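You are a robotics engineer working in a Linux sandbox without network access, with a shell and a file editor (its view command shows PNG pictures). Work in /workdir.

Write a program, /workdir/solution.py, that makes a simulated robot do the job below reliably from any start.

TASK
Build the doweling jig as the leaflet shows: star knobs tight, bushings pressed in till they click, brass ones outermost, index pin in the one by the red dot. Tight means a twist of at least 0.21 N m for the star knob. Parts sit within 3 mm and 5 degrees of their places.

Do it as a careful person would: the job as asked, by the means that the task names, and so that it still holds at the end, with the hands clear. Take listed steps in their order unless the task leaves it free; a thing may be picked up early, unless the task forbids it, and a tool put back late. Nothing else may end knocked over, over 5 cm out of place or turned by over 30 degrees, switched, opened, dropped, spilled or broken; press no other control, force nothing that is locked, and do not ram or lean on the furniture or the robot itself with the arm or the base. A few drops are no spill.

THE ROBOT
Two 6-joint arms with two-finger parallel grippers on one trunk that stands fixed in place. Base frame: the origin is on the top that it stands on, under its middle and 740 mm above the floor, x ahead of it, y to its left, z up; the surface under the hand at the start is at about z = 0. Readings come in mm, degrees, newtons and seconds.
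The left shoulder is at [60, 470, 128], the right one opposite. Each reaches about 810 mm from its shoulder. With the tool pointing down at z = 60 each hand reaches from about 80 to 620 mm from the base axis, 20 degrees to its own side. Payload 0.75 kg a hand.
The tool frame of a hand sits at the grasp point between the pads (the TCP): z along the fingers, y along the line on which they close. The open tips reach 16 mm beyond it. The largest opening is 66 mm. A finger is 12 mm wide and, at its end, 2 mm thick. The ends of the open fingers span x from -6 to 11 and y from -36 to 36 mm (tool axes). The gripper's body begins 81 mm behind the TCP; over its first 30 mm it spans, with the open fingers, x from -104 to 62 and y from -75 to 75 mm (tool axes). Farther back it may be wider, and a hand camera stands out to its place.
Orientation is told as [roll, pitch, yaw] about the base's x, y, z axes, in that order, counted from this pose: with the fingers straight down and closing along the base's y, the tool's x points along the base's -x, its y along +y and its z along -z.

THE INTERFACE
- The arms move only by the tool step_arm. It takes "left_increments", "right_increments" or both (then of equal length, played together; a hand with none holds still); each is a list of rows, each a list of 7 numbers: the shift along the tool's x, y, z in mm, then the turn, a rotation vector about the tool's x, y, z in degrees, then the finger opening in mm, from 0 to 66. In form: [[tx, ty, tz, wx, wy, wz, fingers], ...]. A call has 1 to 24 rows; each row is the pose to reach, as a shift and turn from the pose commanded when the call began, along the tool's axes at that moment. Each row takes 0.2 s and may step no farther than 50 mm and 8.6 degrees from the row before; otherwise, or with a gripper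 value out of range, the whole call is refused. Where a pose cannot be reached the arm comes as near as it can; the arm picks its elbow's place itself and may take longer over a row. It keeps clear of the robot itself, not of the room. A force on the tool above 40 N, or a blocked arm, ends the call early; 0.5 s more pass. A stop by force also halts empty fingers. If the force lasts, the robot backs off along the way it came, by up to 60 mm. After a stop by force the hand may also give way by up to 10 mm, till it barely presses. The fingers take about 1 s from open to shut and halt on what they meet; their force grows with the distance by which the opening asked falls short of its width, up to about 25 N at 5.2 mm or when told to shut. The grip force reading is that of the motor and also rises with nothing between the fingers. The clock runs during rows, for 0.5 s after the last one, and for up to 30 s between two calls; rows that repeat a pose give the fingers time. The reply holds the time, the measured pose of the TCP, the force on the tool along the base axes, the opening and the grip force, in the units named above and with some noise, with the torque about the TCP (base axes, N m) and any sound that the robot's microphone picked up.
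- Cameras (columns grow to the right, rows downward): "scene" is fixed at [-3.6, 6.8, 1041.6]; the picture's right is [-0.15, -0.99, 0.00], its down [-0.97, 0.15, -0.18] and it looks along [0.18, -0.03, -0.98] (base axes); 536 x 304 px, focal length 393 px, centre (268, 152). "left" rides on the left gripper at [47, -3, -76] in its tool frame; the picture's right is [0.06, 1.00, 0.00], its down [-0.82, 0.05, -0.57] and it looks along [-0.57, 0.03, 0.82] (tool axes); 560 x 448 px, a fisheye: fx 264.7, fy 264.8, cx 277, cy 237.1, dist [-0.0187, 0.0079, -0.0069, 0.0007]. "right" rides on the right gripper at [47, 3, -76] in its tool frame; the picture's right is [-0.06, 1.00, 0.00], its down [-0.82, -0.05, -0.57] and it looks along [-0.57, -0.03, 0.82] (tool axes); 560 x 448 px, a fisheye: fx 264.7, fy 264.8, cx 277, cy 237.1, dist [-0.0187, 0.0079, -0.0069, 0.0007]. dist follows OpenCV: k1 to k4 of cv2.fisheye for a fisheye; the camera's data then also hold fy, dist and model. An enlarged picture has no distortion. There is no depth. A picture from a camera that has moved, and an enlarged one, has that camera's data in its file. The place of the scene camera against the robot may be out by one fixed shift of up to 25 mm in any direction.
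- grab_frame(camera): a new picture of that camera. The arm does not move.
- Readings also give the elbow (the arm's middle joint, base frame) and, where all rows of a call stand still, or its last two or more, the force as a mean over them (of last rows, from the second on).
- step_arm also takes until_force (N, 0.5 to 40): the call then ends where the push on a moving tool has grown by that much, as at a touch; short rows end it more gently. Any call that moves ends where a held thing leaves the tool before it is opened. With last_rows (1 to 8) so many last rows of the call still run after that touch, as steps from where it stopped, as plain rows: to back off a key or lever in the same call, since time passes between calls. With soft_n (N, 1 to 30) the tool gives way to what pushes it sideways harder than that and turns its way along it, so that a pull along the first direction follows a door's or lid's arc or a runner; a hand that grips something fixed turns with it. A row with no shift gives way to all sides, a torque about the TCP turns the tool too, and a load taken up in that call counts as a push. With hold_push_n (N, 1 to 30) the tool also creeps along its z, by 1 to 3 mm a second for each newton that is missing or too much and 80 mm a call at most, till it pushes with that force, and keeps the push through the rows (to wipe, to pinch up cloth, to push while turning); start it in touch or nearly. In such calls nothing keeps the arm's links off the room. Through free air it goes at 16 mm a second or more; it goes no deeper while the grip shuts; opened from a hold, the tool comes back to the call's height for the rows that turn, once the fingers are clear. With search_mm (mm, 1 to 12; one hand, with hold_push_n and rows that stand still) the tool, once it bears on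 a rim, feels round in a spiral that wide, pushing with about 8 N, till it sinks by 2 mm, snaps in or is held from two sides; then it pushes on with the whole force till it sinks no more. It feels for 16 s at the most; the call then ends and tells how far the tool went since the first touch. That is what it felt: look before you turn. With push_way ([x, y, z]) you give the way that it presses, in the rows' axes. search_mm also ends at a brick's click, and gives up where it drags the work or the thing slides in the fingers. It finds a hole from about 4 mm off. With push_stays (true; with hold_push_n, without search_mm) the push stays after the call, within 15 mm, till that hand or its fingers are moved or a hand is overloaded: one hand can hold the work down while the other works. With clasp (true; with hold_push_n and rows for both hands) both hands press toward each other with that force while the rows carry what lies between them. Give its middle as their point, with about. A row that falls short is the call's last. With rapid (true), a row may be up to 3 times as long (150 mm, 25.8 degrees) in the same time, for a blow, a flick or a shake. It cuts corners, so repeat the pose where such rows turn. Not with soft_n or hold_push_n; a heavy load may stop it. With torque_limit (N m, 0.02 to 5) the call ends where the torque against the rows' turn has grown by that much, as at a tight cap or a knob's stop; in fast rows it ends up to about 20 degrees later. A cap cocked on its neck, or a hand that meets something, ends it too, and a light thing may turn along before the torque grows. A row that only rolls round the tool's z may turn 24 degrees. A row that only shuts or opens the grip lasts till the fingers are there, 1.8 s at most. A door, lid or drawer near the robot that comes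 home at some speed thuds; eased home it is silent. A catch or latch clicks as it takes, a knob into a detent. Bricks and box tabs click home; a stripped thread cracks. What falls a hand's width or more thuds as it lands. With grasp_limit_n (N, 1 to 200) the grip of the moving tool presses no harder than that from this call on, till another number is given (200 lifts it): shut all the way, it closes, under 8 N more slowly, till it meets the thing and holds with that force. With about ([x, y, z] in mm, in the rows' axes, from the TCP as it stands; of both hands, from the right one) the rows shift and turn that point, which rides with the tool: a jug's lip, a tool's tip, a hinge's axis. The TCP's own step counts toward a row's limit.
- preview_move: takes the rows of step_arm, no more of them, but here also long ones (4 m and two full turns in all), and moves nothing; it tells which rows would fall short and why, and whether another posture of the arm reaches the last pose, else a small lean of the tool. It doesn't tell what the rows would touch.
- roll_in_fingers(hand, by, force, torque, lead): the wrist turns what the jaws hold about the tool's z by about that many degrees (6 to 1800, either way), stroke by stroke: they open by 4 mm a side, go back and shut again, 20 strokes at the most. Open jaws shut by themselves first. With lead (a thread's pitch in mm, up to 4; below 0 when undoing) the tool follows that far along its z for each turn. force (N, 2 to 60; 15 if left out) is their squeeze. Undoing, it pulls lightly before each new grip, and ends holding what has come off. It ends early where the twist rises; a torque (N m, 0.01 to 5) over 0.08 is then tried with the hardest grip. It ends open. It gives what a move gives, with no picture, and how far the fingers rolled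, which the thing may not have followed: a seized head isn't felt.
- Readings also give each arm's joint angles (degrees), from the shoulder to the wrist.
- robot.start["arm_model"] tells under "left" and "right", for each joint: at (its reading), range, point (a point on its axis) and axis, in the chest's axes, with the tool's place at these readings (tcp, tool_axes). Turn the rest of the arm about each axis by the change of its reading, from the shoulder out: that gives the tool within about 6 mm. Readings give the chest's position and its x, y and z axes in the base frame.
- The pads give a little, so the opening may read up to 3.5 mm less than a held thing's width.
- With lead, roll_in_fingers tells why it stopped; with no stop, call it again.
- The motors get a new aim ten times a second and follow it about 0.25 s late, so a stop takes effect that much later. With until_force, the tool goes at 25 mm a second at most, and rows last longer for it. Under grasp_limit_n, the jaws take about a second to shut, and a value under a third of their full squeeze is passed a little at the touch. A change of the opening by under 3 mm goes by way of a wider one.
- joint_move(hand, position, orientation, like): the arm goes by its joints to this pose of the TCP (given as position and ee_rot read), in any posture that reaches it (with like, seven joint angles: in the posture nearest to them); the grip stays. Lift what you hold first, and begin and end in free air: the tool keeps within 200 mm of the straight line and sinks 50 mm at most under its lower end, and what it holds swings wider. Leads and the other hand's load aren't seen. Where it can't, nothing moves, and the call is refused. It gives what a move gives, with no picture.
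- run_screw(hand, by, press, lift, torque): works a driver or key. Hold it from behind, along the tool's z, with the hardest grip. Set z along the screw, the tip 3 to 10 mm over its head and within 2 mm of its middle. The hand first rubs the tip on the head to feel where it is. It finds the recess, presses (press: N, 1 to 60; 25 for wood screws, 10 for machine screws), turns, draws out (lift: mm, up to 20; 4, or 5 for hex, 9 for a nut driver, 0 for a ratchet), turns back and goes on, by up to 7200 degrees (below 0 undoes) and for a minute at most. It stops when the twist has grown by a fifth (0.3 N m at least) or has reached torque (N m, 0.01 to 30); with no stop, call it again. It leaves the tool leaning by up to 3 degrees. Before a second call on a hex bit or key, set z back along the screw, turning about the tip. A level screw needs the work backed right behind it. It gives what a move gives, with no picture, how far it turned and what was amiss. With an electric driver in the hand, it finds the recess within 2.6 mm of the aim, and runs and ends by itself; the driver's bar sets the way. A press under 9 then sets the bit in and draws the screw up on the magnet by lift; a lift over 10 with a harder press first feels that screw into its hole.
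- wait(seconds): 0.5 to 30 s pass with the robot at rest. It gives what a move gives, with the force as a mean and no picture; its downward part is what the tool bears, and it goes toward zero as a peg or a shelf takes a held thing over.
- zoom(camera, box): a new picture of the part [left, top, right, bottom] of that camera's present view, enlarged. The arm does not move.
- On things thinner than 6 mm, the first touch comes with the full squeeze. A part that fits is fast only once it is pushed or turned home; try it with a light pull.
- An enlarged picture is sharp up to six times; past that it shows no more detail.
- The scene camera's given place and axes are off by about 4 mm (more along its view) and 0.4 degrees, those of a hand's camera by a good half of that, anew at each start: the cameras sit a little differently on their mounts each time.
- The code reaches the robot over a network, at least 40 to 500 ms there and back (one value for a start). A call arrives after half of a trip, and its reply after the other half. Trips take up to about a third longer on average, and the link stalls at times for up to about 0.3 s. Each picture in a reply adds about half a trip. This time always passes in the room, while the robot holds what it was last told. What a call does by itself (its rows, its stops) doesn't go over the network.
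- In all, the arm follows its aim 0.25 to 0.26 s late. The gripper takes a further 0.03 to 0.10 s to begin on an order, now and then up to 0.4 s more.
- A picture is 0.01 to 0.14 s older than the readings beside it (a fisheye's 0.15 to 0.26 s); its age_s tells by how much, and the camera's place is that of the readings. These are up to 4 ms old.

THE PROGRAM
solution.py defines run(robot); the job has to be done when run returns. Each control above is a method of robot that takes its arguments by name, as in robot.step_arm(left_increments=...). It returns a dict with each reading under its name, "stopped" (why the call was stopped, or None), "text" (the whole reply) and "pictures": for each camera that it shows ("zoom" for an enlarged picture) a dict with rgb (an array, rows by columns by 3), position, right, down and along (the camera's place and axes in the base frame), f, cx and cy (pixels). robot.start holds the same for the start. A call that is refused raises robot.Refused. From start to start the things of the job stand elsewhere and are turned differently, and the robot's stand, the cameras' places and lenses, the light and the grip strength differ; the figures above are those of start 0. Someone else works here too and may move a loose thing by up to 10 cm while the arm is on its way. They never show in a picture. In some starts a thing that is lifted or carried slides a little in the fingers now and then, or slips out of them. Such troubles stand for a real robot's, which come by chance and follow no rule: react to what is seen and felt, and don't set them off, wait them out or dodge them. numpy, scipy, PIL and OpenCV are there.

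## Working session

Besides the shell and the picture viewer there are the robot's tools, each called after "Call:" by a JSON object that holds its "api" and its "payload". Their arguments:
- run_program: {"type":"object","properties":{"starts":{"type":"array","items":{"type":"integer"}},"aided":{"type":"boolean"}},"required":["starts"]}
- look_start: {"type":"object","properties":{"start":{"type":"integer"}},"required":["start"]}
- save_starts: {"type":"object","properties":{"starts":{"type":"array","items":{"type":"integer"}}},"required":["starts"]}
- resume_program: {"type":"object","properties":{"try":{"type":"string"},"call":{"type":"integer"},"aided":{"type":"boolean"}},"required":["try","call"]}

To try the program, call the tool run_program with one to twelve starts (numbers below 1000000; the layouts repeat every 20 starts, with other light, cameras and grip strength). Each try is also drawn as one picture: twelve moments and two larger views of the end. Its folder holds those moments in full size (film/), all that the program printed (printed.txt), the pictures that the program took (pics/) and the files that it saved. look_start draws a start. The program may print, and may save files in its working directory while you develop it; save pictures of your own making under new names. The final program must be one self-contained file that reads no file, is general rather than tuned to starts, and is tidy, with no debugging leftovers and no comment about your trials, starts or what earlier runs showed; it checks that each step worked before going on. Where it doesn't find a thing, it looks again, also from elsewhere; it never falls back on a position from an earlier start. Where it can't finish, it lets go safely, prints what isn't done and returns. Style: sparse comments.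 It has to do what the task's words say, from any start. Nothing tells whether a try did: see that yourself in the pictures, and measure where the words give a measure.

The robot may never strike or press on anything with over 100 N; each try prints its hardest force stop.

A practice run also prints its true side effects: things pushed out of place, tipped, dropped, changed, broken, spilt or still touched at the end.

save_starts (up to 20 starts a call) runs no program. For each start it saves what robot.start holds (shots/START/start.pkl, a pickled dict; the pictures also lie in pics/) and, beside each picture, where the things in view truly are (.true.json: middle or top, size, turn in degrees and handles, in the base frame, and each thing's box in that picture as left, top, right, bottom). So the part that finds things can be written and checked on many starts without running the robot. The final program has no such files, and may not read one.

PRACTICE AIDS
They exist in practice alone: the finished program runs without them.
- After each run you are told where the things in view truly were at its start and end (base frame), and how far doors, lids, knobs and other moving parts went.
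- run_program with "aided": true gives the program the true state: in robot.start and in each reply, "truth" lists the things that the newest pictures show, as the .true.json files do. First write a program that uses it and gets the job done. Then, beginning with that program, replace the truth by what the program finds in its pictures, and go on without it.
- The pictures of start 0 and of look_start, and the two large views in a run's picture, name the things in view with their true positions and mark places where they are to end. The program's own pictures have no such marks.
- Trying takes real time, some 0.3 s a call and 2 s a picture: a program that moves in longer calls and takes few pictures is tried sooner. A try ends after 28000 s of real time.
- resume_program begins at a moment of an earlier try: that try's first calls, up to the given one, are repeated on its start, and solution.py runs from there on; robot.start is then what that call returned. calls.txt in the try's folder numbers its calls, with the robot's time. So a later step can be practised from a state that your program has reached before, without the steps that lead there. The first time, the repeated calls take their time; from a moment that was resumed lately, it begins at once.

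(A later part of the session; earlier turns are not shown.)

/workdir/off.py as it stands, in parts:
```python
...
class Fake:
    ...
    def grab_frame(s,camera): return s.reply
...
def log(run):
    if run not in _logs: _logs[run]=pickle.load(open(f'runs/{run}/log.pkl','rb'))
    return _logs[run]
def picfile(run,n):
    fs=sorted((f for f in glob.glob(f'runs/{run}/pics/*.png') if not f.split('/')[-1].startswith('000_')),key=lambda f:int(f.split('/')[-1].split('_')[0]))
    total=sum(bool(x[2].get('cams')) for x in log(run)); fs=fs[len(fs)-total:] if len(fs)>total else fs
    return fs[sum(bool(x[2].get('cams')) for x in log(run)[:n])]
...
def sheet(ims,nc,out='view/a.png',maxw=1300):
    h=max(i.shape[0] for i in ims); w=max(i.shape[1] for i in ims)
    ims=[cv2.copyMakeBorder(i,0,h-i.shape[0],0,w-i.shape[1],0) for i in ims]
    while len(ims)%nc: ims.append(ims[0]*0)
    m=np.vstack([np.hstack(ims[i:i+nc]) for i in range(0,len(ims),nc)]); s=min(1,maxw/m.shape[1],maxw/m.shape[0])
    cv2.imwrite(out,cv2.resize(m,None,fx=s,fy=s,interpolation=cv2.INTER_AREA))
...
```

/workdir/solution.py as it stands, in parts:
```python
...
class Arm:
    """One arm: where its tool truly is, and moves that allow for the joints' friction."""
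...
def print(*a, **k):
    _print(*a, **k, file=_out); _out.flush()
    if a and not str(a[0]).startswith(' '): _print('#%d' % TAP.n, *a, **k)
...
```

View /workdir/view/a.png

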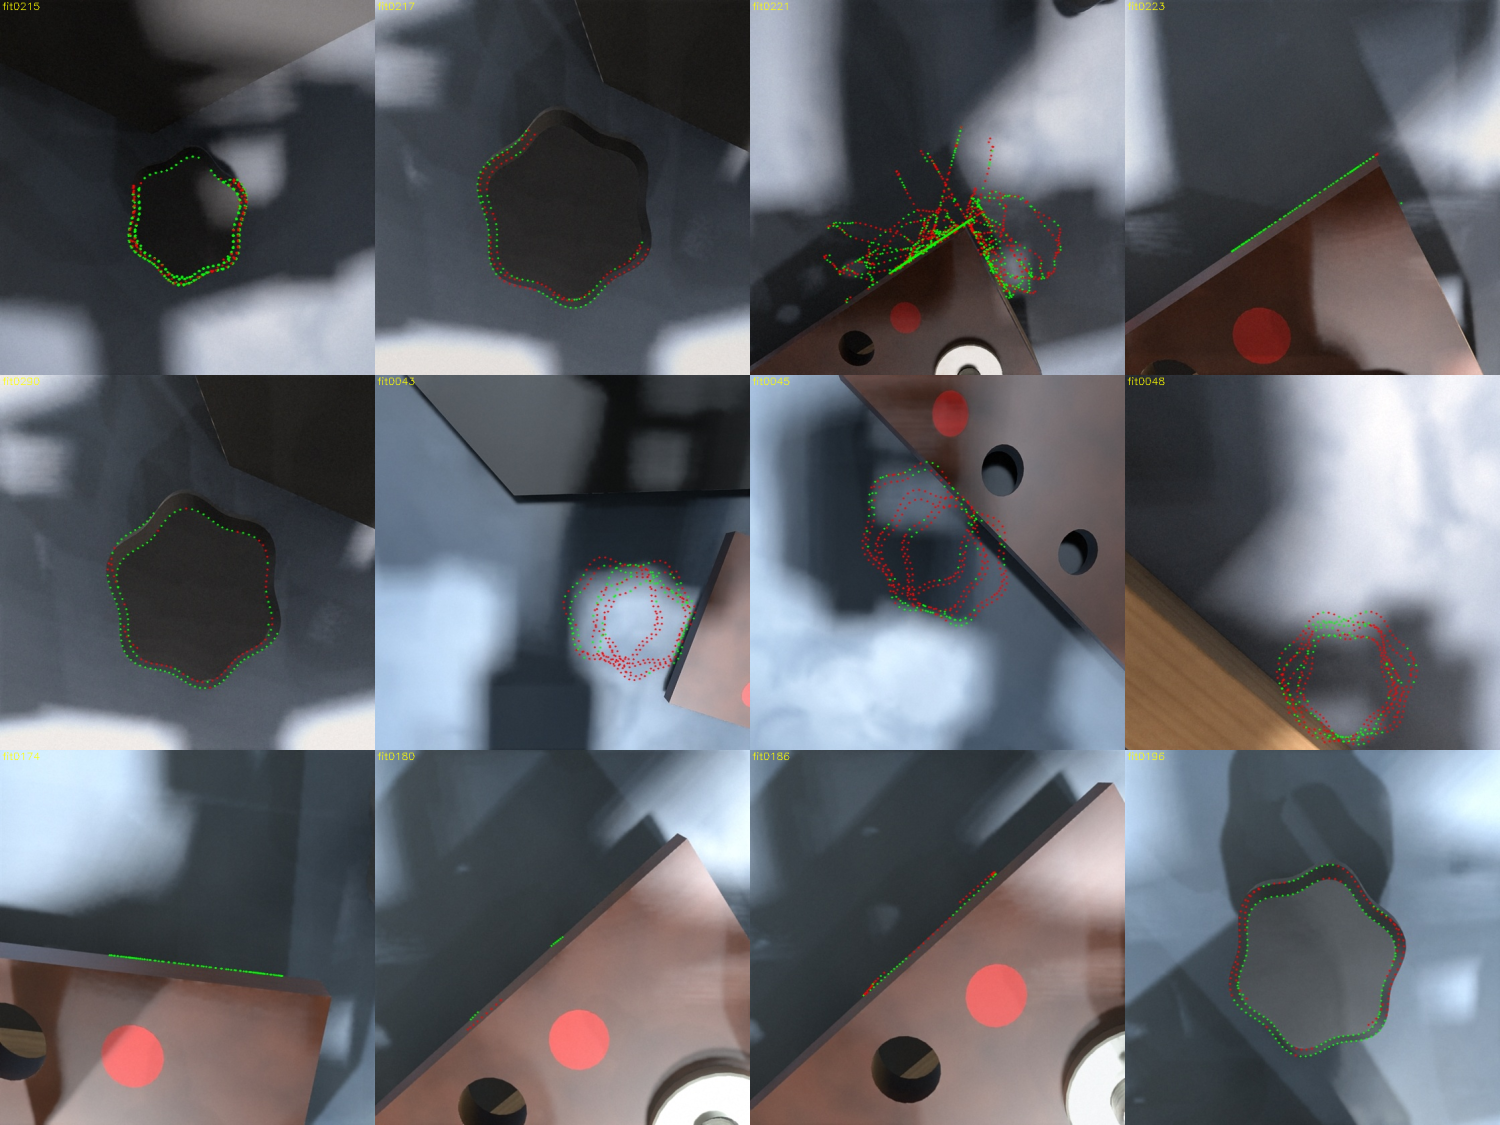

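```bash
cd /workdir; for r in 030_start187 030_start183 030_start185; do echo == $r; grep -a "stroke\|regrip\|step \|tight\|pull\|Trying" runs/$r/detail.txt | grep -v "== step [0-46-9]\|== step 1" | head -42 | cut -c1-130; done
```

```text
== 030_start187
 == step 5 fit_knob call 124 t 268
Trying again: the star knob is not where it was.
Trying again: the star knob missed its stud.
   pull 4.6 rose 1.07 stayed 1.33 n 7105
   stroke 316 [294.7  16.3  73.5] twist 0.05 [ -6.7 -15.1   2.9]
   regrip [294.7  16.4  73.3] rise 0.9 28.5 idle 0.03 [ 5.   9.1 -0.3]
   stroke 615 [294.   17.   73.3] twist 0.07 [ 4.2 11.2  1.6]
   regrip [295.3  16.5  74.2] rise 0.2 28.9 idle 0.02 [ 6.3 13.7  2.1]
   stroke 913 [294.3  17.2  74. ] twist 0.06 [3.7 7.7 1.5]
   regrip [294.6  16.1  74.5] rise -1.6 28.9 idle 0.01 [ 0.1  0.7 -0.3]
   stroke 1211 [293.4  18.2  74.5] twist 0.07 [-0.4 -0.1  0.3]
   regrip [294.4  16.3  73.8] rise -3.1 28.5 idle 0.02 [3.3 7.9 3.2]
   stroke 1510 [293.9  16.7  73.9] twist 0.08 [-2.3 -3.  -0.1]
   regrip [295.4  14.9  73.6] rise -3.6 28.9 idle 0.02 [ -8.1 -18.2  -0.7]
   stroke 1637 [293.2  17.3  73.9] twist 0.07 [-2.8 -6.5  0.6]
   stroke 1744 [291.3  17.6  70.9] twist 0.18 [2.9 8.2 3. ]
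   step 0.16 [ 2.   4.8 19.7] [291.3  17.6  70.8]
   step 0.21 [-1.  -0.5 17.6] [291.4  17.7  70.8]
   step 0.21 [-1.2 -3.2 17.3] [291.4  17.7  70.8]
   step 0.23 [-1.3 -4.4 19.7] [291.5  17.7  70.8]
   step 0.28 [-3.  -6.2 18.3] [291.5  17.7  70.8]
   step 0.32 [ -4.7 -10.7  16.1] [291.6  17.8  70.8]
   step 0.33 [ -4.5 -10.2  16.7] [291.6  17.8  70.8]
   step 0.22 [ 5.  12.2 23.9] [291.6  17.7  70.7]
   step 0.44 [ 4.5  9.8 24.1] [291.6  17.7  70.7]
   tight after 1761
Trying again: there is no room to turn the knob.
Trying again: there is no room to turn the knob.
Trying again: there is no room to turn the knob.
Trying again: there is no room to turn the knob.
Trying again: there is no room to turn the knob.
Trying again: there is no room to turn the knob.
Trying again: there is no room to turn the knob.
== 030_start183
 == step 5 fit_knob call 129 t 250
Trying again: the star knob is not where it was.
   pull 3.1 rose 1.17 stayed 1.81 n 6890
   stroke 316 [344.8 -13.8  73.4] twist 0.06 [-2.8 -6.9  5.5]
   regrip [344.8 -15.2  73.3] rise 1.4 28.5 idle 0.03 [ -7.1 -11.8  -0.4]
   stroke 615 [345.4 -13.9  73.2] twist 0.06 [0.7 0.7 0.6]
   regrip [346.  -13.6  74. ] rise 0.6 28.5 idle 0.03 [ 9.7 15.   3.2]
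   stroke 913 [344.7 -14.3  74.1] twist 0.01 [-10.8 -17.4  -0.5]
   regrip [345.6 -13.4  75.1] rise -1.3 28.9 idle 0.01 [3.7 7.8 3.7]
   stroke 1212 [346.2 -12.8  74.2] twist 0.03 [ 8.1 12.6  2.6]
   regrip [346.1 -14.2  75.3] rise -2.5 28.5 idle 0.04 [ 6.8 11.9  7.5]
   stroke 1510 [344.9 -13.3  74.7] twist 0.06 [1.3 3.4 2.9]
   regrip [344.7 -14.6  73.8] rise -4.0 28.5 idle 0.02 [1.8 3.3 5.8]
   stroke 1637 [344.9 -13.1  74. ] twist 0.06 [-1.  -1.4  1.8]
   stroke 1727 [345.1 -14.5  72.4] twist 0.13 [5.2 9.1 4.4]
   step 0.10 [-0.9 -2.5 18.7] [345.2 -14.6  72.2]
   step 0.15 [-2.  -4.4 18.1] [345.2 -14.5  72.2]
   step 0.18 [-1.5 -1.7 19.8] [345.2 -14.5  72.2]
   step 0.20 [-4.2 -6.6 18.8] [345.3 -14.4  72.2]
   step 0.24 [ 5.6  7.4 24.2] [345.3 -14.4  72.1]
   step 0.26 [ -5.8 -12.1  16.4] [345.3 -14.4  72.2]
   step 0.28 [-1.5 -5.  21.3] [345.3 -14.4  72.1]
   step 0.28 [ 5.8  7.3 25.9] [345.4 -14.3  72.1]
   step 0.35 [ 3.1  2.  24.7] [345.4 -14.2  72.1]
   tight after 1745
   pull 4.5 rose 0.93 stayed 2.03 n 6903
   regrip [129.4  15.4  73.4] rise -0.2 28.5 idle 0.06 [1.2 8.8 2.3]
   stroke 385 [128.7  14.8  73.5] twist 0.08 [-0.1 -4.  -1.5]
   regrip [129.3  15.4  74.1] rise 0.4 28.5 idle 0.01 [0.3 0.6 0.7]
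   stroke 565 [128.9  15.3  74. ] twist 0.09 [0.4 0.5 0.7]
   regrip [129.8  15.1  74.6] rise -0.7 28.5 idle 0.02 [-0.3  0.7  0.5]
   stroke 745 [128.7  15.6  74.7] twist 0.09 [0.8 2.8 1.4]
   regrip [129.7  16.1  75.9] rise -2.0 28.5 idle 0.0 [ 0.2 -1.6 -0.5]
   stroke 925 [129.5  16.3  75.1] twist 0.06 [ 0.8 11.9  4.7]
   regrip [129.9  15.8  75.2] rise -3.0 28.5 idle 0.04 [-0.7 -4.9  2.1]
   stroke 1105 [129.2  16.5  75.2] twist 0.02 [-1.3 -8.1  0.2]
   regrip [130.1  15.6  72.2] rise -3.8 28.5 idle 0.04 [-0.1 -0.9  0.1]
   stroke 1285 [128.7  16.4  72.1] twist 0.07 [1.  7.1 3.9]
   regrip [130.1  16.   71.6] rise -1.3 28.5 idle 0.06 [-0.4 -3.2  0.9]
   stroke 1465 [129.2  15.7  71.9] twist 0.06 [-0.3 -3.8  3.5]
   regrip [129.9  15.9  70.9] rise -1.8 28.5 idle 0.11 [-0.3 -4.5  2.7]
   stroke 1637 [129.3  16.3  70.7] twist 0.06 [0.  3.4 4.3]
== 030_start185
 == step 5 fit_knob call 121 t 243
   pull 3.8 rose 0.63 stayed 1.09 n 12704
   regrip [298.4 -38.   74.1] rise 0.6 28.5 idle 0.02 [1.1 1.4 0.5]
   stroke 276 [297.9 -38.1  74.2] twist 0.06 [2.8 3.3 0.3]
   regrip [297.5 -38.1  74.5] rise 0.5 28.5 idle 0.0 [1.2 2.1 0.2]
   stroke 396 [298.  -37.7  74.5] twist 0.06 [-0.3 -2.4 -0.6]
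   regrip [298.4 -38.   75.2] rise -0.3 28.5 idle 0.01 [-4.  -6.7  0.6]
   stroke 517 [298.  -37.4  74.8] twist 0.05 [4.7 8.4 2.7]
   regrip [297.6 -37.3  74.9] rise -1.0 28.5 idle 0.02 [-0.7 -2.6  0.4]
   stroke 636 [297.6 -38.1  74.8] twist 0.06 [ 0.2 -0.2 -0.6]
   regrip [297.5 -37.7  75. ] rise -1.4 28.5 idle 0.0 [-1.1 -0.3  0.9]
   stroke 757 [297.7 -37.8  74.9] twist 0.01 [-0.2  0.1  0.6]
   regrip [298.6 -37.4  74.6] rise -1.9 28.5 idle 0.01 [-1.3 -3.7  0. ]
   stroke 876 [297.3 -37.9  74.4] twist 0.05 [-4.8 -7.7 -0.4]
   regrip [298.3 -37.8  74.5] rise -1.8 28.5 idle 0.0 [1.4 2.5 3.8]
   stroke 996 [297.3 -37.7  73.9] twist 0.10 [-0.6 -1.8  1.5]
   regrip [298.2 -37.2  73.5] rise -1.7 28.5 idle 0.03 [-1.5 -2.6  0.7]
   stroke 1117 [297.6 -37.5  73.1] twist 0.06 [-1.5 -3.6  0.4]
   regrip [298.1 -37.7  73. ] rise -1.4 28.5 idle 0.04 [1.9 2.5 2.9]
   stroke 1237 [297.4 -38.1  72.6] twist 0.06 [-0.4 -2.6  0.9]
   regrip [298.4 -38.3  72.1] rise -1.3 28.5 idle 0.0 [1.  2.7 2.8]
   stroke 1357 [297.3 -38.4  71.8] twist 0.04 [-3.1 -7.3  0.4]
   regrip [297.7 -38.   71.8] rise -0.9 28.5 idle 0.01 [-0.4 -1.6  2.1]
   stroke 1477 [297.4 -38.   71.3] twist 0.06 [-1.6 -4.5  0. ]
   regrip [298.  -37.7  71.4] rise -0.8 28.5 idle 0.02 [-2.7 -4.5 -0.4]
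   stroke 1597 [297.3 -38.1  71. ] twist 0.05 [2.  0.  1.5]
   regrip [297.5 -38.2  70.1] rise -0.9 28.5 idle 0.0 [3.6 7.3 3.6]
   stroke 1638 [297.3 -38.5  70. ] twist 0.01 [2.  3.7 3.6]
   stroke 1696 [297.1 -38.5  69.6] twist 0.09 [3.3 5.8 2.4]
   step 0.13 [ 0.8  0.4 20.6] [297.2 -38.3  69.3]
   step 0.15 [ 1.1 -0.1 20.9] [297.2 -38.3  69.2]
   step 0.19 [ 0.6  1.1 21.2] [297.2 -38.3  69.2]
   step 0.16 [-5.2 -8.1 17.5] [297.3 -38.2  69.2]
   step 0.24 [ 0.5  2.2 21.1] [297.3 -38.2  69.2]
   regrip [297.3 -38.6  68.1] rise 1.0 28.9 idle 0.02 [-1.3 -3.2  0.1]
   step 0.22 [-3.3 -7.5 16.1] [297.2 -38.4  67.9]
   step 0.26 [-0.1 -1.1 18.6] [297.2 -38.4  67.9]
   step 0.28 [-3.  -6.1 17. ] [297.2 -38.4  67.8]
   step 0.38 [-2.5 -6.4 16. ] [297.3 -38.4  67.8]
   tight after 1714
   pull 3.0 rose 0.74 stayed 1.09 n 6296
   regrip [113.   71.8  73.2] rise 0.1 28.5 idle 0.01 [ -1.8 -13.9   0.3]
```

```bash
cd /workdir; ls runs/030_start187/*.pkl runs/030_start183/*.pkl | xargs -n1 basename | tr '\n' ' '; sed -n '/== step 5/,/tight after/p' runs/030_start187/detail.txt | grep -v trial | cut -c1-150 | head -40; cat build.py; head -c 600 runs/030_start187/calls.txt; cat x_miss.py
```

```text
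ck_0.pkl ck_111.pkl ck_129.pkl ck_132_r.pkl ck_201.pkl ck_266.pkl ck_290.pkl ck_314.pkl ck_332_r.pkl ck_346.pkl ck_371.pkl ck_392.pkl ck_413.pkl ck_48.pkl ck_63.pkl ck_91.pkl log.pkl ck_0.pkl ck_104.pkl ck_124.pkl ck_127_r.pkl ck_159_r.pkl ck_210.pkl ck_221_r.pkl ck_223_r.pkl ck_225_r.pkl ck_227_r.pkl ck_229_r.pkl ck_230_r.pkl ck_231_r.pkl ck_232_r.pkl ck_42.pkl ck_59.pkl ck_82.pkl log.pkl  == step 5 fit_knob call 124 t 268
  #127 match star knob BAD q0.01 n243 s0 / q0.05 n229 s12 [0. 0. 0.]
Trying again: the star knob is not where it was.
  #137 match star knob ok  q0.63 n227 s0 [ 0.  -0.  -0.1]
  #139 match star knob ok  q0.69 n243 s10 / q0.61 n243 s1 [0.1 0.1 0.2]
  #146 match star knob ok  q0.91 n228 s1 [ 1.1 -0.1  0.5] grip [1.1 0.1 0.1] tilt 1.4
  #149 match plate ok  q0.88 n292 s7 [1.2 0.8 0.6]
  #151 match star knob ok  q0.91 n226 s1 [0.  0.  0.1] grip [0.9 0.  0.1] tilt 1.6
  #151 match plate ok  q0.81 n106 s1 [ 0.3 -0.2  0.1]
  #157 aimed [ 1.  -1.4  8.1] [-0.8  0.3  0.2] F [ -4.6 -11.9  -3.9] w 28.5
  #158 dipped [ 0.6 -1.5 -1.4] [-1.  -0.3  0.3] F [ -5.9 -15.8   3.2] w 28.5
  #159 match star knob ok  q0.94 n232 s3 [-0.1 -0.1 -0. ] grip [0.8 0.  0.1] tilt 2.2
Trying again: the star knob missed its stud.
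  #163 match plate ok  q0.92 n291 s3 [ 0.5  0.3 -0. ]
  #165 match star knob ok  q0.93 n219 s3 [-0.1 -0.1 -0.1] grip [0.6 0.  0.2] tilt 3.0
  #165 match plate ok  q0.72 n112 s4 [ 0.3 -0.1 -0.1]
  #168 aimed [0.6 0.2 4.7] [-0.2  1.6  0.1] F [-0.6 -1.  -2.8] w 28.5
  #169 dipped [ 0.5 -0.8 -1.8] [-0.4  1.   0.1] F [ 0.1 -0.7  8. ] w 28.5
  #170 match star knob ok  q0.94 n234 s1 [ 0.  0. -0.] grip [0.7 0.  0.3] tilt 2.6
   pull 4.6 rose 1.07 stayed 1.33 n 7105
   stroke 316 [294.7  16.3  73.5] twist 0.05 [ -6.7 -15.1   2.9]
   regrip [294.7  16.4  73.3] rise 0.9 28.5 idle 0.03 [ 5.   9.1 -0.3]
   stroke 615 [294.   17.   73.3] twist 0.07 [ 4.2 11.2  1.6]
   regrip [295.3  16.5  74.2] rise 0.2 28.9 idle 0.02 [ 6.3 13.7  2.1]
   stroke 913 [294.3  17.2  74. ] twist 0.06 [3.7 7.7 1.5]
   regrip [294.6  16.1  74.5] rise -1.6 28.9 idle 0.01 [ 0.1  0.7 -0.3]
   stroke 1211 [293.4  18.2  74.5] twist 0.07 [-0.4 -0.1  0.3]
   regrip [294.4  16.3  73.8] rise -3.1 28.5 idle 0.02 [3.3 7.9 3.2]
   stroke 1510 [293.9  16.7  73.9] twist 0.08 [-2.3 -3.  -0.1]
   regrip [295.4  14.9  73.6] rise -3.6 28.9 idle 0.02 [ -8.1 -18.2  -0.7]
   stroke 1637 [293.2  17.3  73.9] twist 0.07 [-2.8 -6.5  0.6]
  #195 step_arm STOP: stopped in row 22 (right hand): the torque grew by the amount asked; the commanded pose is now the measured one
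   stroke 1744 [291.3  17.6  70.9] twist 0.18 [2.9 8.2 3. ]
   step 0.16 [ 2.   4.8 19.7] [291.3  17.6  70.8]
   step 0.21 [-1.  -0.5 17.6] [291.4  17.7  70.8]
   step 0.21 [-1.2 -3.2 17.3] [291.4  17.7  70.8]
   step 0.23 [-1.3 -4.4 19.7] [291.5  17.7  70.8]
   step 0.28 [-3.  -6.2 18.3] [291.5  17.7  70.8]
   step 0.32 [ -4.7 -10.7  16.1] [291.6  17.8  70.8]
   step 0.33 [ -4.5 -10.2  16.7] [291.6  17.8  70.8]
import glob,sys,re
parts=[open(f).read() for f in sorted(glob.glob('/workdir/src/[a-z]_*.py'))]
if sys.argv[1:]:
    parts.append('\n\n'+open('/workdir/devtail.py').read())
    for a in sys.argv[2:]: parts.append('\n'+(open(a).read() if a.endswith('.py') else a)+'\n')
else:
    parts=[re.sub(r'(?m)^ +(print\("   |report\().*\n','',p) for p in parts]
open('/workdir/solution.py','w').write(''.join(parts))
compile(''.join(parts),'solution.py','exec')
1 2.3 s step_arm
2 6.6 s step_arm
3 6.9 s grab_frame
4 12.0 s step_arm
5 12.3 s grab_frame
6 16.2 s step_arm
7 16.5 s grab_frame
8 20.9 s step_arm
9 21.2 s grab_frame
10 25.6 s step_arm
11 25.9 s grab_frame
12 28.9 s step_arm
13 29.2 s grab_frame
14 33.8 s step_arm
15 38.0 s step_arm
16 42.3 s step_arm
17 42.6 s grab_frame
18 47.5 s step_arm
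19 47.8 s grab_frame
20 51.2 s step_arm
21 51.5 s grab_frame
22 55.8 s step_arm
23 56.0 s grab_frame
24 60.4 s step_arm
25 60.7 s grab_frame
26 63.5 s step_arm
27 63.9 s grab_frame
28 69.0 s step_arm
29 69.3 s zoom
30 73.6 s step_arm
31 77.4 s step_arm
32 _home, _start = Job.home, Job.start_knob
OFF = {}
def home(self, arm, mm=0.0):
    return pose(OFF.get('now', np.zeros(3))) @ _home(self, arm, mm)
def start(self, arm, low, high):
    k = OFF[arm.held] = OFF.get(arm.held, 0) + 1
    a = np.random.default_rng(TAP.n).uniform(0, 360)
    OFF['now'] = yawed(a)[0] * {1: 4.0, 2: 2.6 if arm.held is self.knobs[0] else 1.8}.get(k, 0)
    print('INJECT offset', OFF['now'])
    try: _start(self, arm, low, high)
    finally: OFF['now'] = np.zeros(3)
Job.home, Job.start_knob = home, start
```

```bash
cd /workdir; cat > x_yaw.py <<'EOF'
def truth_line(tag, arm):
    r = TAP.grab_frame(camera='scene')
    T = {t['name']: t for t in r.get('truth', [])}
    p = next((t for t in r.get('truth', []) if 'plate' in t['name'] and 'rest' not in t['name']), None)
    ks = [t for t in r.get('truth', []) if 'knob' in t['name'] and np.linalg.norm(np.subtract(t['centre'][:2], arm.T[:2, 3])) < 40]
    print('   TRUE', tag, p and (p['centre'], p['yaw'], p['tilt']), [(k['centre'], k['yaw'], k['tilt']) for k in ks], 'hand z %.1f' % arm.T[2, 3])
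_spin = Arm.spin
def spin(self, deg, *a, **k):
    r = _spin(self, deg, *a, **k)
    truth_line('spin %.0f' % deg, self)
    return r
Arm.spin = spin
EOF
python build.py dev RESUME="'/workdir/runs/030_start187/ck_159_r.pkl'" UNTIL=6 x_yaw.py; tail -12 solution.py | head -3; grep -n "^RESUME\|^UNTIL" solution.py
```

```text
    r = TAP.grab_frame(camera='scene')
    T = {t['name']: t for t in r.get('truth', [])}
    p = next((t for t in r.get('truth', []) if 'plate' in t['name'] and 'rest' not in t['name']), None)
2167:RESUME = None; UNTIL = 99
2199:RESUME='/workdir/runs/030_start187/ck_159_r.pkl'
2201:UNTIL=6
```

Call:
{"api": "resume_program", "payload": {"try": "030_start187", "call": 159, "aided": true}}

```text
start 187: the program ran to its end; ended at 586 s after 127 calls; force stops 0; side effects: none; picture: runs/031_start187/film.png
truly, at the start (base frame, mm): beech jig fence middle [132.0, -13.0, 26.0], turned -84.0 degrees; drilled jig plate middle [416.0, 400.0, 6.0], turned 70.0 degrees; index pin middle [415.0, -256.0, 24.0], turned -116.0 degrees; thick washer middle [190.0, 305.0, 24.0], turned -90.0 degrees; thick washer middle [190.0, 255.0, 24.0], turned -90.0 degrees; brass drill bushing middle [296.0, -185.0, 35.0], turned -90.0 degrees; steel drill bushing middle [244.0, -185.0, 35.0], turned -90.0 degrees; steel drill bushing middle [244.0, -335.0, 35.0], turned -90.0 degrees; steel drill bushing middle [296.0, -235.0, 35.0], turned -90.0 degrees; steel drill bushing middle [244.0, -285.0, 35.0], turned -90.0 degrees; brass drill bushing middle [244.0, -235.0, 35.0], turned -90.0 degrees; star knob middle [150.0, -199.0, 12.0], turned -127.0 degrees; star knob middle [5.0, -241.0, 12.0], turned 137.0 degrees; bushing block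 middle [270.0, -260.0, 18.0], turned -90.0 degrees; small primed panel middle [340.0, 750.0, 78.0], turned -90.0 degrees; small primed panel middle [270.0, 750.0, 78.0], turned -90.0 degrees
truly, at the end (base frame, mm): beech jig fence middle [176.0, -23.0, 26.0], turned -172.0 degrees; drilled jig plate middle [178.0, -34.0, 36.0], turned 8.0 degrees; index pin middle [415.0, -256.0, 24.0], turned -116.0 degrees; thick washer middle [69.0, -38.0, 44.0], turned 59.0 degrees; thick washer middle [325.0, 61.0, 2.0], turned -114.0 degrees; brass drill bushing middle [301.0, -188.0, 35.0], turned -92.0 degrees; steel drill bushing middle [249.0, -186.0, 35.0], turned -92.0 degrees; steel drill bushing middle [244.0, -336.0, 35.0], turned -92.0 degrees; steel drill bushing middle [299.0, -238.0, 35.0], turned -92.0 degrees; steel drill bushing middle [246.0, -286.0, 35.0], turned -92.0 degrees; brass drill bushing middle [247.0, -236.0, 35.0], turned -92.0 degrees; star knob middle [147.0, -202.0, 12.0], turned -120.0 degrees; star knob middle [283.0, -9.0, 58.0], turned 48.0 degrees; bushing block middle [273.0, -262.0, 18.0], turned -92.0 degrees; small primed panel middle [340.0, 750.0, 78.0], turned -90.0 degrees; small primed panel middle [270.0, 750.0, 78.0], turned -90.0 degrees
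#181 Trying again: the star knob did not take the thread.
#185 Trying again: the plate is not where it was.
#193 Trying again: the star knob has slid in the fingers.
#285 Stopped: dev stop. Not done: star knob, steel bushing, steel bushing, steel bushing, steel bushing, brass bushing, brass bushing, index pin.
#286 sim 586 s real 435 s cpu 8 s
```

```bash
cd /workdir; grep -v "trial" runs/031_start187/detail.txt | cut -c1-170 | head -120
```

```text
 == step 5 fit_knob call 161 t 354
  #163 match plate ok  q0.89 n290 s7 [ 0.8  0.4 -0. ]
  #165 match star knob ok  q0.93 n215 s5 [-0.1 -0.1 -0.1] grip [0.6 0.  0.3] tilt 3.2
  #165 match plate ok  q0.90 n116 s2 [ 0.3  0.  -0.1]
  #171 aimed [0.4 0.1 4.5] [-0.1  1.9  0.1] F [ 6.3 12.9  2.2] w 28.5
  #172 dipped [ 0.3 -0.8 -1.6] [-0.2  1.3  0.2] F [-2.3 -3.9  8.4] w 28.5
  #173 match star knob ok  q0.93 n235 s2 [0.1 0.  0. ] grip [0.7 0.  0.3] tilt 2.5
   TRUE spin 299 ([205.0, -46.0, 37.0], 29.0, 3) [([294.0, 17.0, 64.0], -48.0, 3)] hand z 73.7
   pull 3.1 rose 1.23 stayed 0.89 n 7250
   TRUE spin -303 ([243.0, -79.0, 37.0], 58.0, 5) [([294.0, 17.0, 66.0], -105.0, 5)] hand z 77.8
Trying again: the star knob did not take the thread.
  #185 match plate BAD q0.13 n295 s2 / q0.31 n382 s7 [0. 0. 0.]
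Trying again: the plate is not where it was.
  #188 step_arm: heard: thud
  #191 match plate ok  q0.81 n211 s5 / q0.81 n211 s3 [ 0.7 -0.1  0.9]
  #193 match star knob BAD q0.11 n211 s2 / q0.25 n208 s9 [0. 0. 0.] grip [0.6 0.  0.3] tilt 2.5
  #193 match star knob ok  q0.11 n211 s2 / q0.87 n192 s8 [-3.7 -3.4 -5.2] grip [-4.2  0.1  5.7] tilt 44.6
Trying again: the star knob has slid in the fingers.
  #197 match star knob ok  q0.64 n214 s16 / q0.82 n213 s0 [-0.7  0.5 -1.3] grip [-3.9  0.1  7.3] tilt 45.2
  #202 match star knob ok  q0.56 n188 s2 / q0.61 n188 s8 [ 0.1  0.  -0.8]
  #204 match star knob ok  q0.80 n237 s3 / q0.80 n237 s2 [ 0.2 -0.3  0.2]
  #211 match star knob ok  q0.94 n219 s2 [-1.   0.9  0.2] grip [ 2.  -0.  -0.3] tilt 0.8
  #214 match plate ok  q0.85 n204 s3 / q0.85 n204 s2 [ 0.3 -0.4  0.7]
  #216 match star knob ok  q0.36 n217 s9 / q0.95 n216 s3 [-0.5 -0.4 -3.8] grip [1.4 0.  3.4] tilt 3.5
  #216 match plate ok  q0.81 n207 s3 [-0.2  0.2 -0.2]
  #221 aimed [0.3 1.  5. ] [1.1 3.5 0.1] F [-1.2 -1.8 -2.2] w 28.5
  #222 dipped [ 0.5 -0.3 -1.6] [0.9 2.8 0.2] F [0.6 2.1 7.1] w 28.5
  #223 match star knob ok  q0.94 n233 s12 [0.2 0.1 0.1] grip [1.6 0.  3.3] tilt 1.8
   TRUE spin 299 ([176.0, -37.0, 37.0], 13.0, 2) [([279.0, -2.0, 63.0], 12.0, 2)] hand z 77.1
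   pull 4.4 rose 1.03 stayed 3.46 n 9412
   TRUE spin 18 ([178.0, -38.0, 37.0], 12.0, 1) [([282.0, -5.0, 63.0], -6.0, 2)] hand z 77.0
   stroke 317 [281.7  -5.8  77. ] twist 0.03 [0.8 1.7 6.7]
   TRUE spin -300 ([178.0, -39.0, 36.0], 12.0, 0) [([282.0, -7.0, 63.0], -6.0, 0)] hand z 76.9
   regrip [282.1  -5.7  76.9] rise 0.4 28.5 idle 0.0 [ 5.9 13.6  3.4]
   TRUE spin 299 ([177.0, -34.0, 37.0], 8.0, 2) [([283.0, -8.0, 62.0], 56.0, 2)] hand z 76.9
   stroke 615 [283.7  -7.2  76.9] twist 0.08 [-3.2 -7.5  0.4]
   TRUE spin -300 ([177.0, -34.0, 36.0], 8.0, 0) [([283.0, -8.0, 62.0], 57.0, 0)] hand z 79.1
   regrip [284.4  -6.1  79.1] rise -0.6 28.5 idle 0.03 [-0.3 -1.6  0.2]
   TRUE spin 299 ([177.0, -34.0, 37.0], 8.0, 1) [([283.0, -7.0, 61.0], 118.0, 1)] hand z 78.3
   stroke 914 [283.2  -4.9  78.3] twist 0.05 [1.6 3.3 0.4]
   TRUE spin -300 ([177.0, -33.0, 36.0], 8.0, 0) [([283.0, -7.0, 61.0], 118.0, 0)] hand z 77.7
   regrip [283.1  -6.3  77.7] rise -3.0 28.5 idle 0.01 [3.9 7.1 3.6]
   TRUE spin 299 ([178.0, -34.0, 37.0], 8.0, 2) [([283.0, -8.0, 60.0], 179.0, 2)] hand z 77.4
   stroke 1212 [283.6  -6.8  77.4] twist 0.05 [-1.3 -2.4  1. ]
   TRUE spin -300 ([178.0, -34.0, 36.0], 8.0, 0) [([283.0, -8.0, 60.0], 180.0, 0)] hand z 77.3
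   regrip [283.9  -7.1  77.3] rise -3.2 28.9 idle 0.03 [-4.5 -8.2 -0.1]
   TRUE spin 299 ([178.0, -33.0, 37.0], 8.0, 2) [([283.0, -7.0, 59.0], -119.0, 2)] hand z 76.5
   stroke 1511 [283.4  -6.   76.5] twist 0.01 [-2.3 -4.4  0.4]
   TRUE spin -300 ([178.0, -33.0, 36.0], 8.0, 0) [([283.0, -8.0, 59.0], -119.0, 0)] hand z 76.0
   regrip [282.4  -7.1  76. ] rise -3.3 28.5 idle 0.01 [-2.1 -6.6  0.1]
   TRUE spin 127 ([177.0, -34.0, 37.0], 8.0, 2) [([283.0, -9.0, 59.0], 114.0, 2)] hand z 75.9
   stroke 1638 [283.4  -7.1  75.9] twist 0.07 [-4.5 -7.4  0.4]
  #260 step_arm STOP: stopped in row 11 (right hand): the torque grew by the amount asked; the commanded pose is now the measured one
   TRUE spin 110 ([177.0, -35.0, 36.0], 8.0, 0) [([283.0, -10.0, 58.0], 65.0, 0)] hand z 74.8
   stroke 1686 [284.5  -9.   74.8] twist 0.14 [2.5 3.9 2.4]
   TRUE spin 3 ([177.0, -35.0, 36.0], 8.0, 0) [([283.0, -10.0, 58.0], 64.0, 0)] hand z 74.8
   step 0.12 [-2.9 -8.1 19. ] [284.5  -8.9  74.8]
   TRUE spin 3 ([177.0, -35.0, 36.0], 8.0, 0) [([283.0, -10.0, 58.0], 62.0, 0)] hand z 74.8
   step 0.23 [ -4.1 -12.7  16.4] [284.6  -8.7  74.8]
   TRUE spin 3 ([177.0, -35.0, 36.0], 8.0, 0) [([283.0, -10.0, 58.0], 59.0, 0)] hand z 74.7
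   step 0.25 [ -4.1 -13.1  18. ] [284.6  -8.6  74.7]
   TRUE spin 3 ([178.0, -34.0, 36.0], 8.0, 0) [([283.0, -10.0, 58.0], 59.0, 0)] hand z 74.4
   step 0.25 [ 0.1 -0.4 23.8] [284.9  -8.   74.4]
   TRUE spin 3 ([178.0, -34.0, 36.0], 8.0, 0) [([283.0, -10.0, 58.0], 56.0, 0)] hand z 74.3
   step 0.24 [-0.4 -2.4 22.7] [284.9  -7.9  74.3]
   TRUE spin 3 ([178.0, -34.0, 36.0], 8.0, 0) [([283.0, -9.0, 58.0], 54.0, 0)] hand z 74.3
   step 0.33 [ -2.3 -10.2  19.3] [285.   -7.9  74.3]
   TRUE spin 3 ([178.0, -34.0, 36.0], 8.0, 0) [([283.0, -9.0, 58.0], 50.0, 0)] hand z 74.3
   step 0.33 [ 1.7 -1.3 22.9] [285.   -7.9  74.3]
   TRUE spin 3 ([178.0, -34.0, 36.0], 8.0, 0) [([283.0, -9.0, 58.0], 51.0, 0)] hand z 74.3
   step 0.27 [ 0.1 -4.4 22.5] [285.   -7.7  74.3]
   TRUE spin 3 ([178.0, -34.0, 36.0], 8.0, 0) [([283.0, -9.0, 58.0], 48.0, 0)] hand z 74.2
   step 0.35 [ 3.8  4.9 28.3] [285.   -7.7  74.2]
   tight after 1704
  #285 match plate ok  q0.87 n89 s17 / q0.83 n91 s2 [ 0.4  2.2 -0.2]
Stopped: dev stop. Not done: star knob, steel bushing, steel bushing, steel bushing, steel bushing, brass bushing, brass bushing, index pin.
sim 586 s real 435 s cpu 8 s
```

View /workdir/runs/031_start187/film.png

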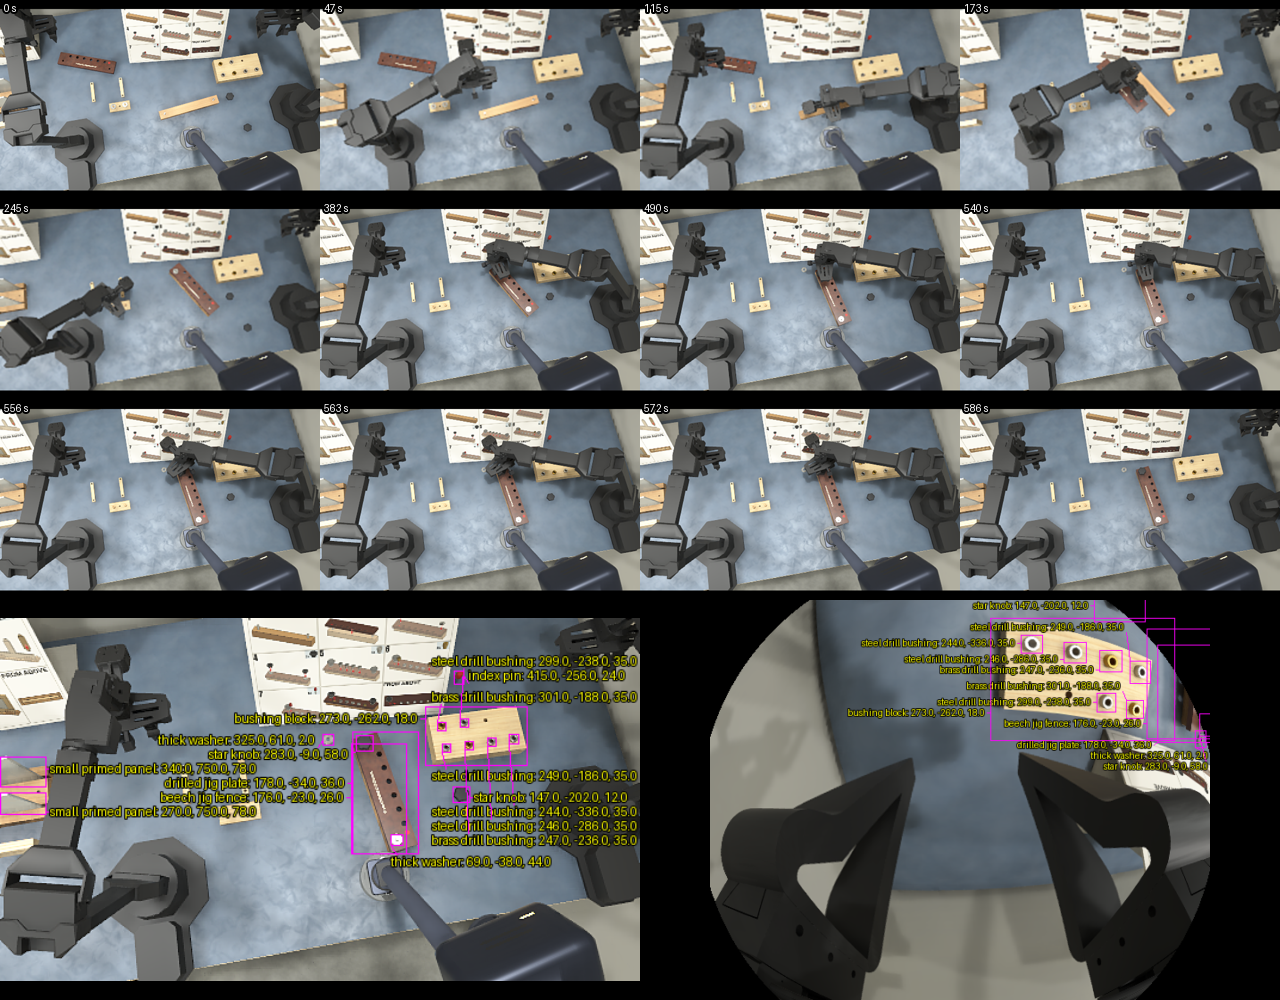

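```bash
cd /workdir; grep -a "site" runs/030_start187/detail.txt; for d in runs/02[5-9]_* runs/03[01]_*; do o=$(grep -a "pull \|INJECT\|tight after\|take the thread" $d/detail.txt | sed 's/   pull /P/; s/ rose /:/; s/ stayed /\//; s/ n [0-9]*//; s/Trying again: the star knob did not take the thread./NO/; s/   tight after /T/; s/INJECT offset /I/' | tr '\n' ' '); [ -n "$o" ] && echo "$d $o"; done; echo; grep -a -c "take the thread" runs/0{19,20,21,22,23,24}_*/detail.txt | grep -v ":0"; grep -a -h "tight after" runs/0{19,20,21,22,23,24}_*/detail.txt | awk '{printf "%s ", $3}'
```

```text
   site 4181 [202. -40.] 30 cost 65 low 33 high 120 left 566 right 538
runs/029_start165 I[-0.5 -4.   0. ] P2.2:0.48/0.60 T1777 I[ 3.3 -2.2  0. ] P0.6:1.08/2.57 T1802 
runs/029_start166 I[-2.   3.5  0. ] P4.3:1.28/1.07 NO I[1.  2.4 0. ] P5.1:2.39/0.72 NO I[0. 0. 0.] I[ 0. -0.  0.] P2.6:1.09/1.97 T1725 I[-3.7  1.5  0. ] P4.7:1.19/0.81 NO I[1.8 0.4 0. ] P5.2:1.25/2.09 T1713 
runs/029_start167 I[4.  0.6 0. ] P7.6:1.64/1.18 NO I[-1.7  2.   0. ] P1.5:1.17/1.51 T1783 
runs/030_start163 P4.5:2.15/4.01 T1719 P5.0:1.55/2.01 T1852 
runs/030_start181 P4.6:1.76/2.83 T1717 P4.0:0.77/1.02 T1720 
runs/030_start183 P3.1:1.17/1.81 T1745 P4.5:0.93/2.03 T1716 
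runs/030_start185 P3.8:0.63/1.09 T1714 P3.0:0.74/1.09 T1716 
runs/030_start187 P4.6:1.07/1.33 T1761 
runs/030_start188 P3.3:0.60/1.53 T1716 P5.4:2.25/2.19 NO P5.7:1.28/1.25 NO P3.8:0.89/0.93 T1748 
runs/031_start187 P3.1:1.23/0.89 NO P4.4:1.03/3.46 T1704 

runs/021_start113/detail.txt:1
runs/022_start138/detail.txt:1
1718 1716 1717 1714 1713 1718 1717 1715 1715 1713 1715 1713 1714 1717 1714 1714 1714 1007 1718 1718 1719 1722 1712 1717 1714 1728 1716 1717 1715 1716 1713 1715 1000 1713 1722 1717 1720 1723 1738 1716 1738 1741 1715 1709 1714 1823 1719 1717 1717 1716 1715 1717 1715 1718 1715 1720 1716 1719 
```

```bash
cd /workdir; cat > t1.py <<'EOF'
from off import *
def pics(run):
    L=log(run); out=[]
    idx=[i for i,x in enumerate(L) if x[0]=='zoom']
    for a,b in zip(idx,idx[1:]):
        if 2<=b-a<=4 and all(L[k][0]=='step_arm' for k in range(a+1,b)) and any(L[k][0]=='step_arm' and abs(L[k][1].get('right_increments',L[k][1].get('left_increments'))[-1][5])>60 for k in range(max(a-2,1),a)): out.append((a,b))
    return out
ims=[]
for run in ('031_start187','030_start188'):
    for a,b in pics(run)[:3]:
        print(run,a,b); ims+=[cv2.imread(picfile(run,a)),cv2.imread(picfile(run,b))]
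sheet(ims,4)
EOF
python t1.py
```

```text
031_start187 17 20
031_start187 67 71
030_start188 42 45
030_start188 45 47
030_start188 47 49
```

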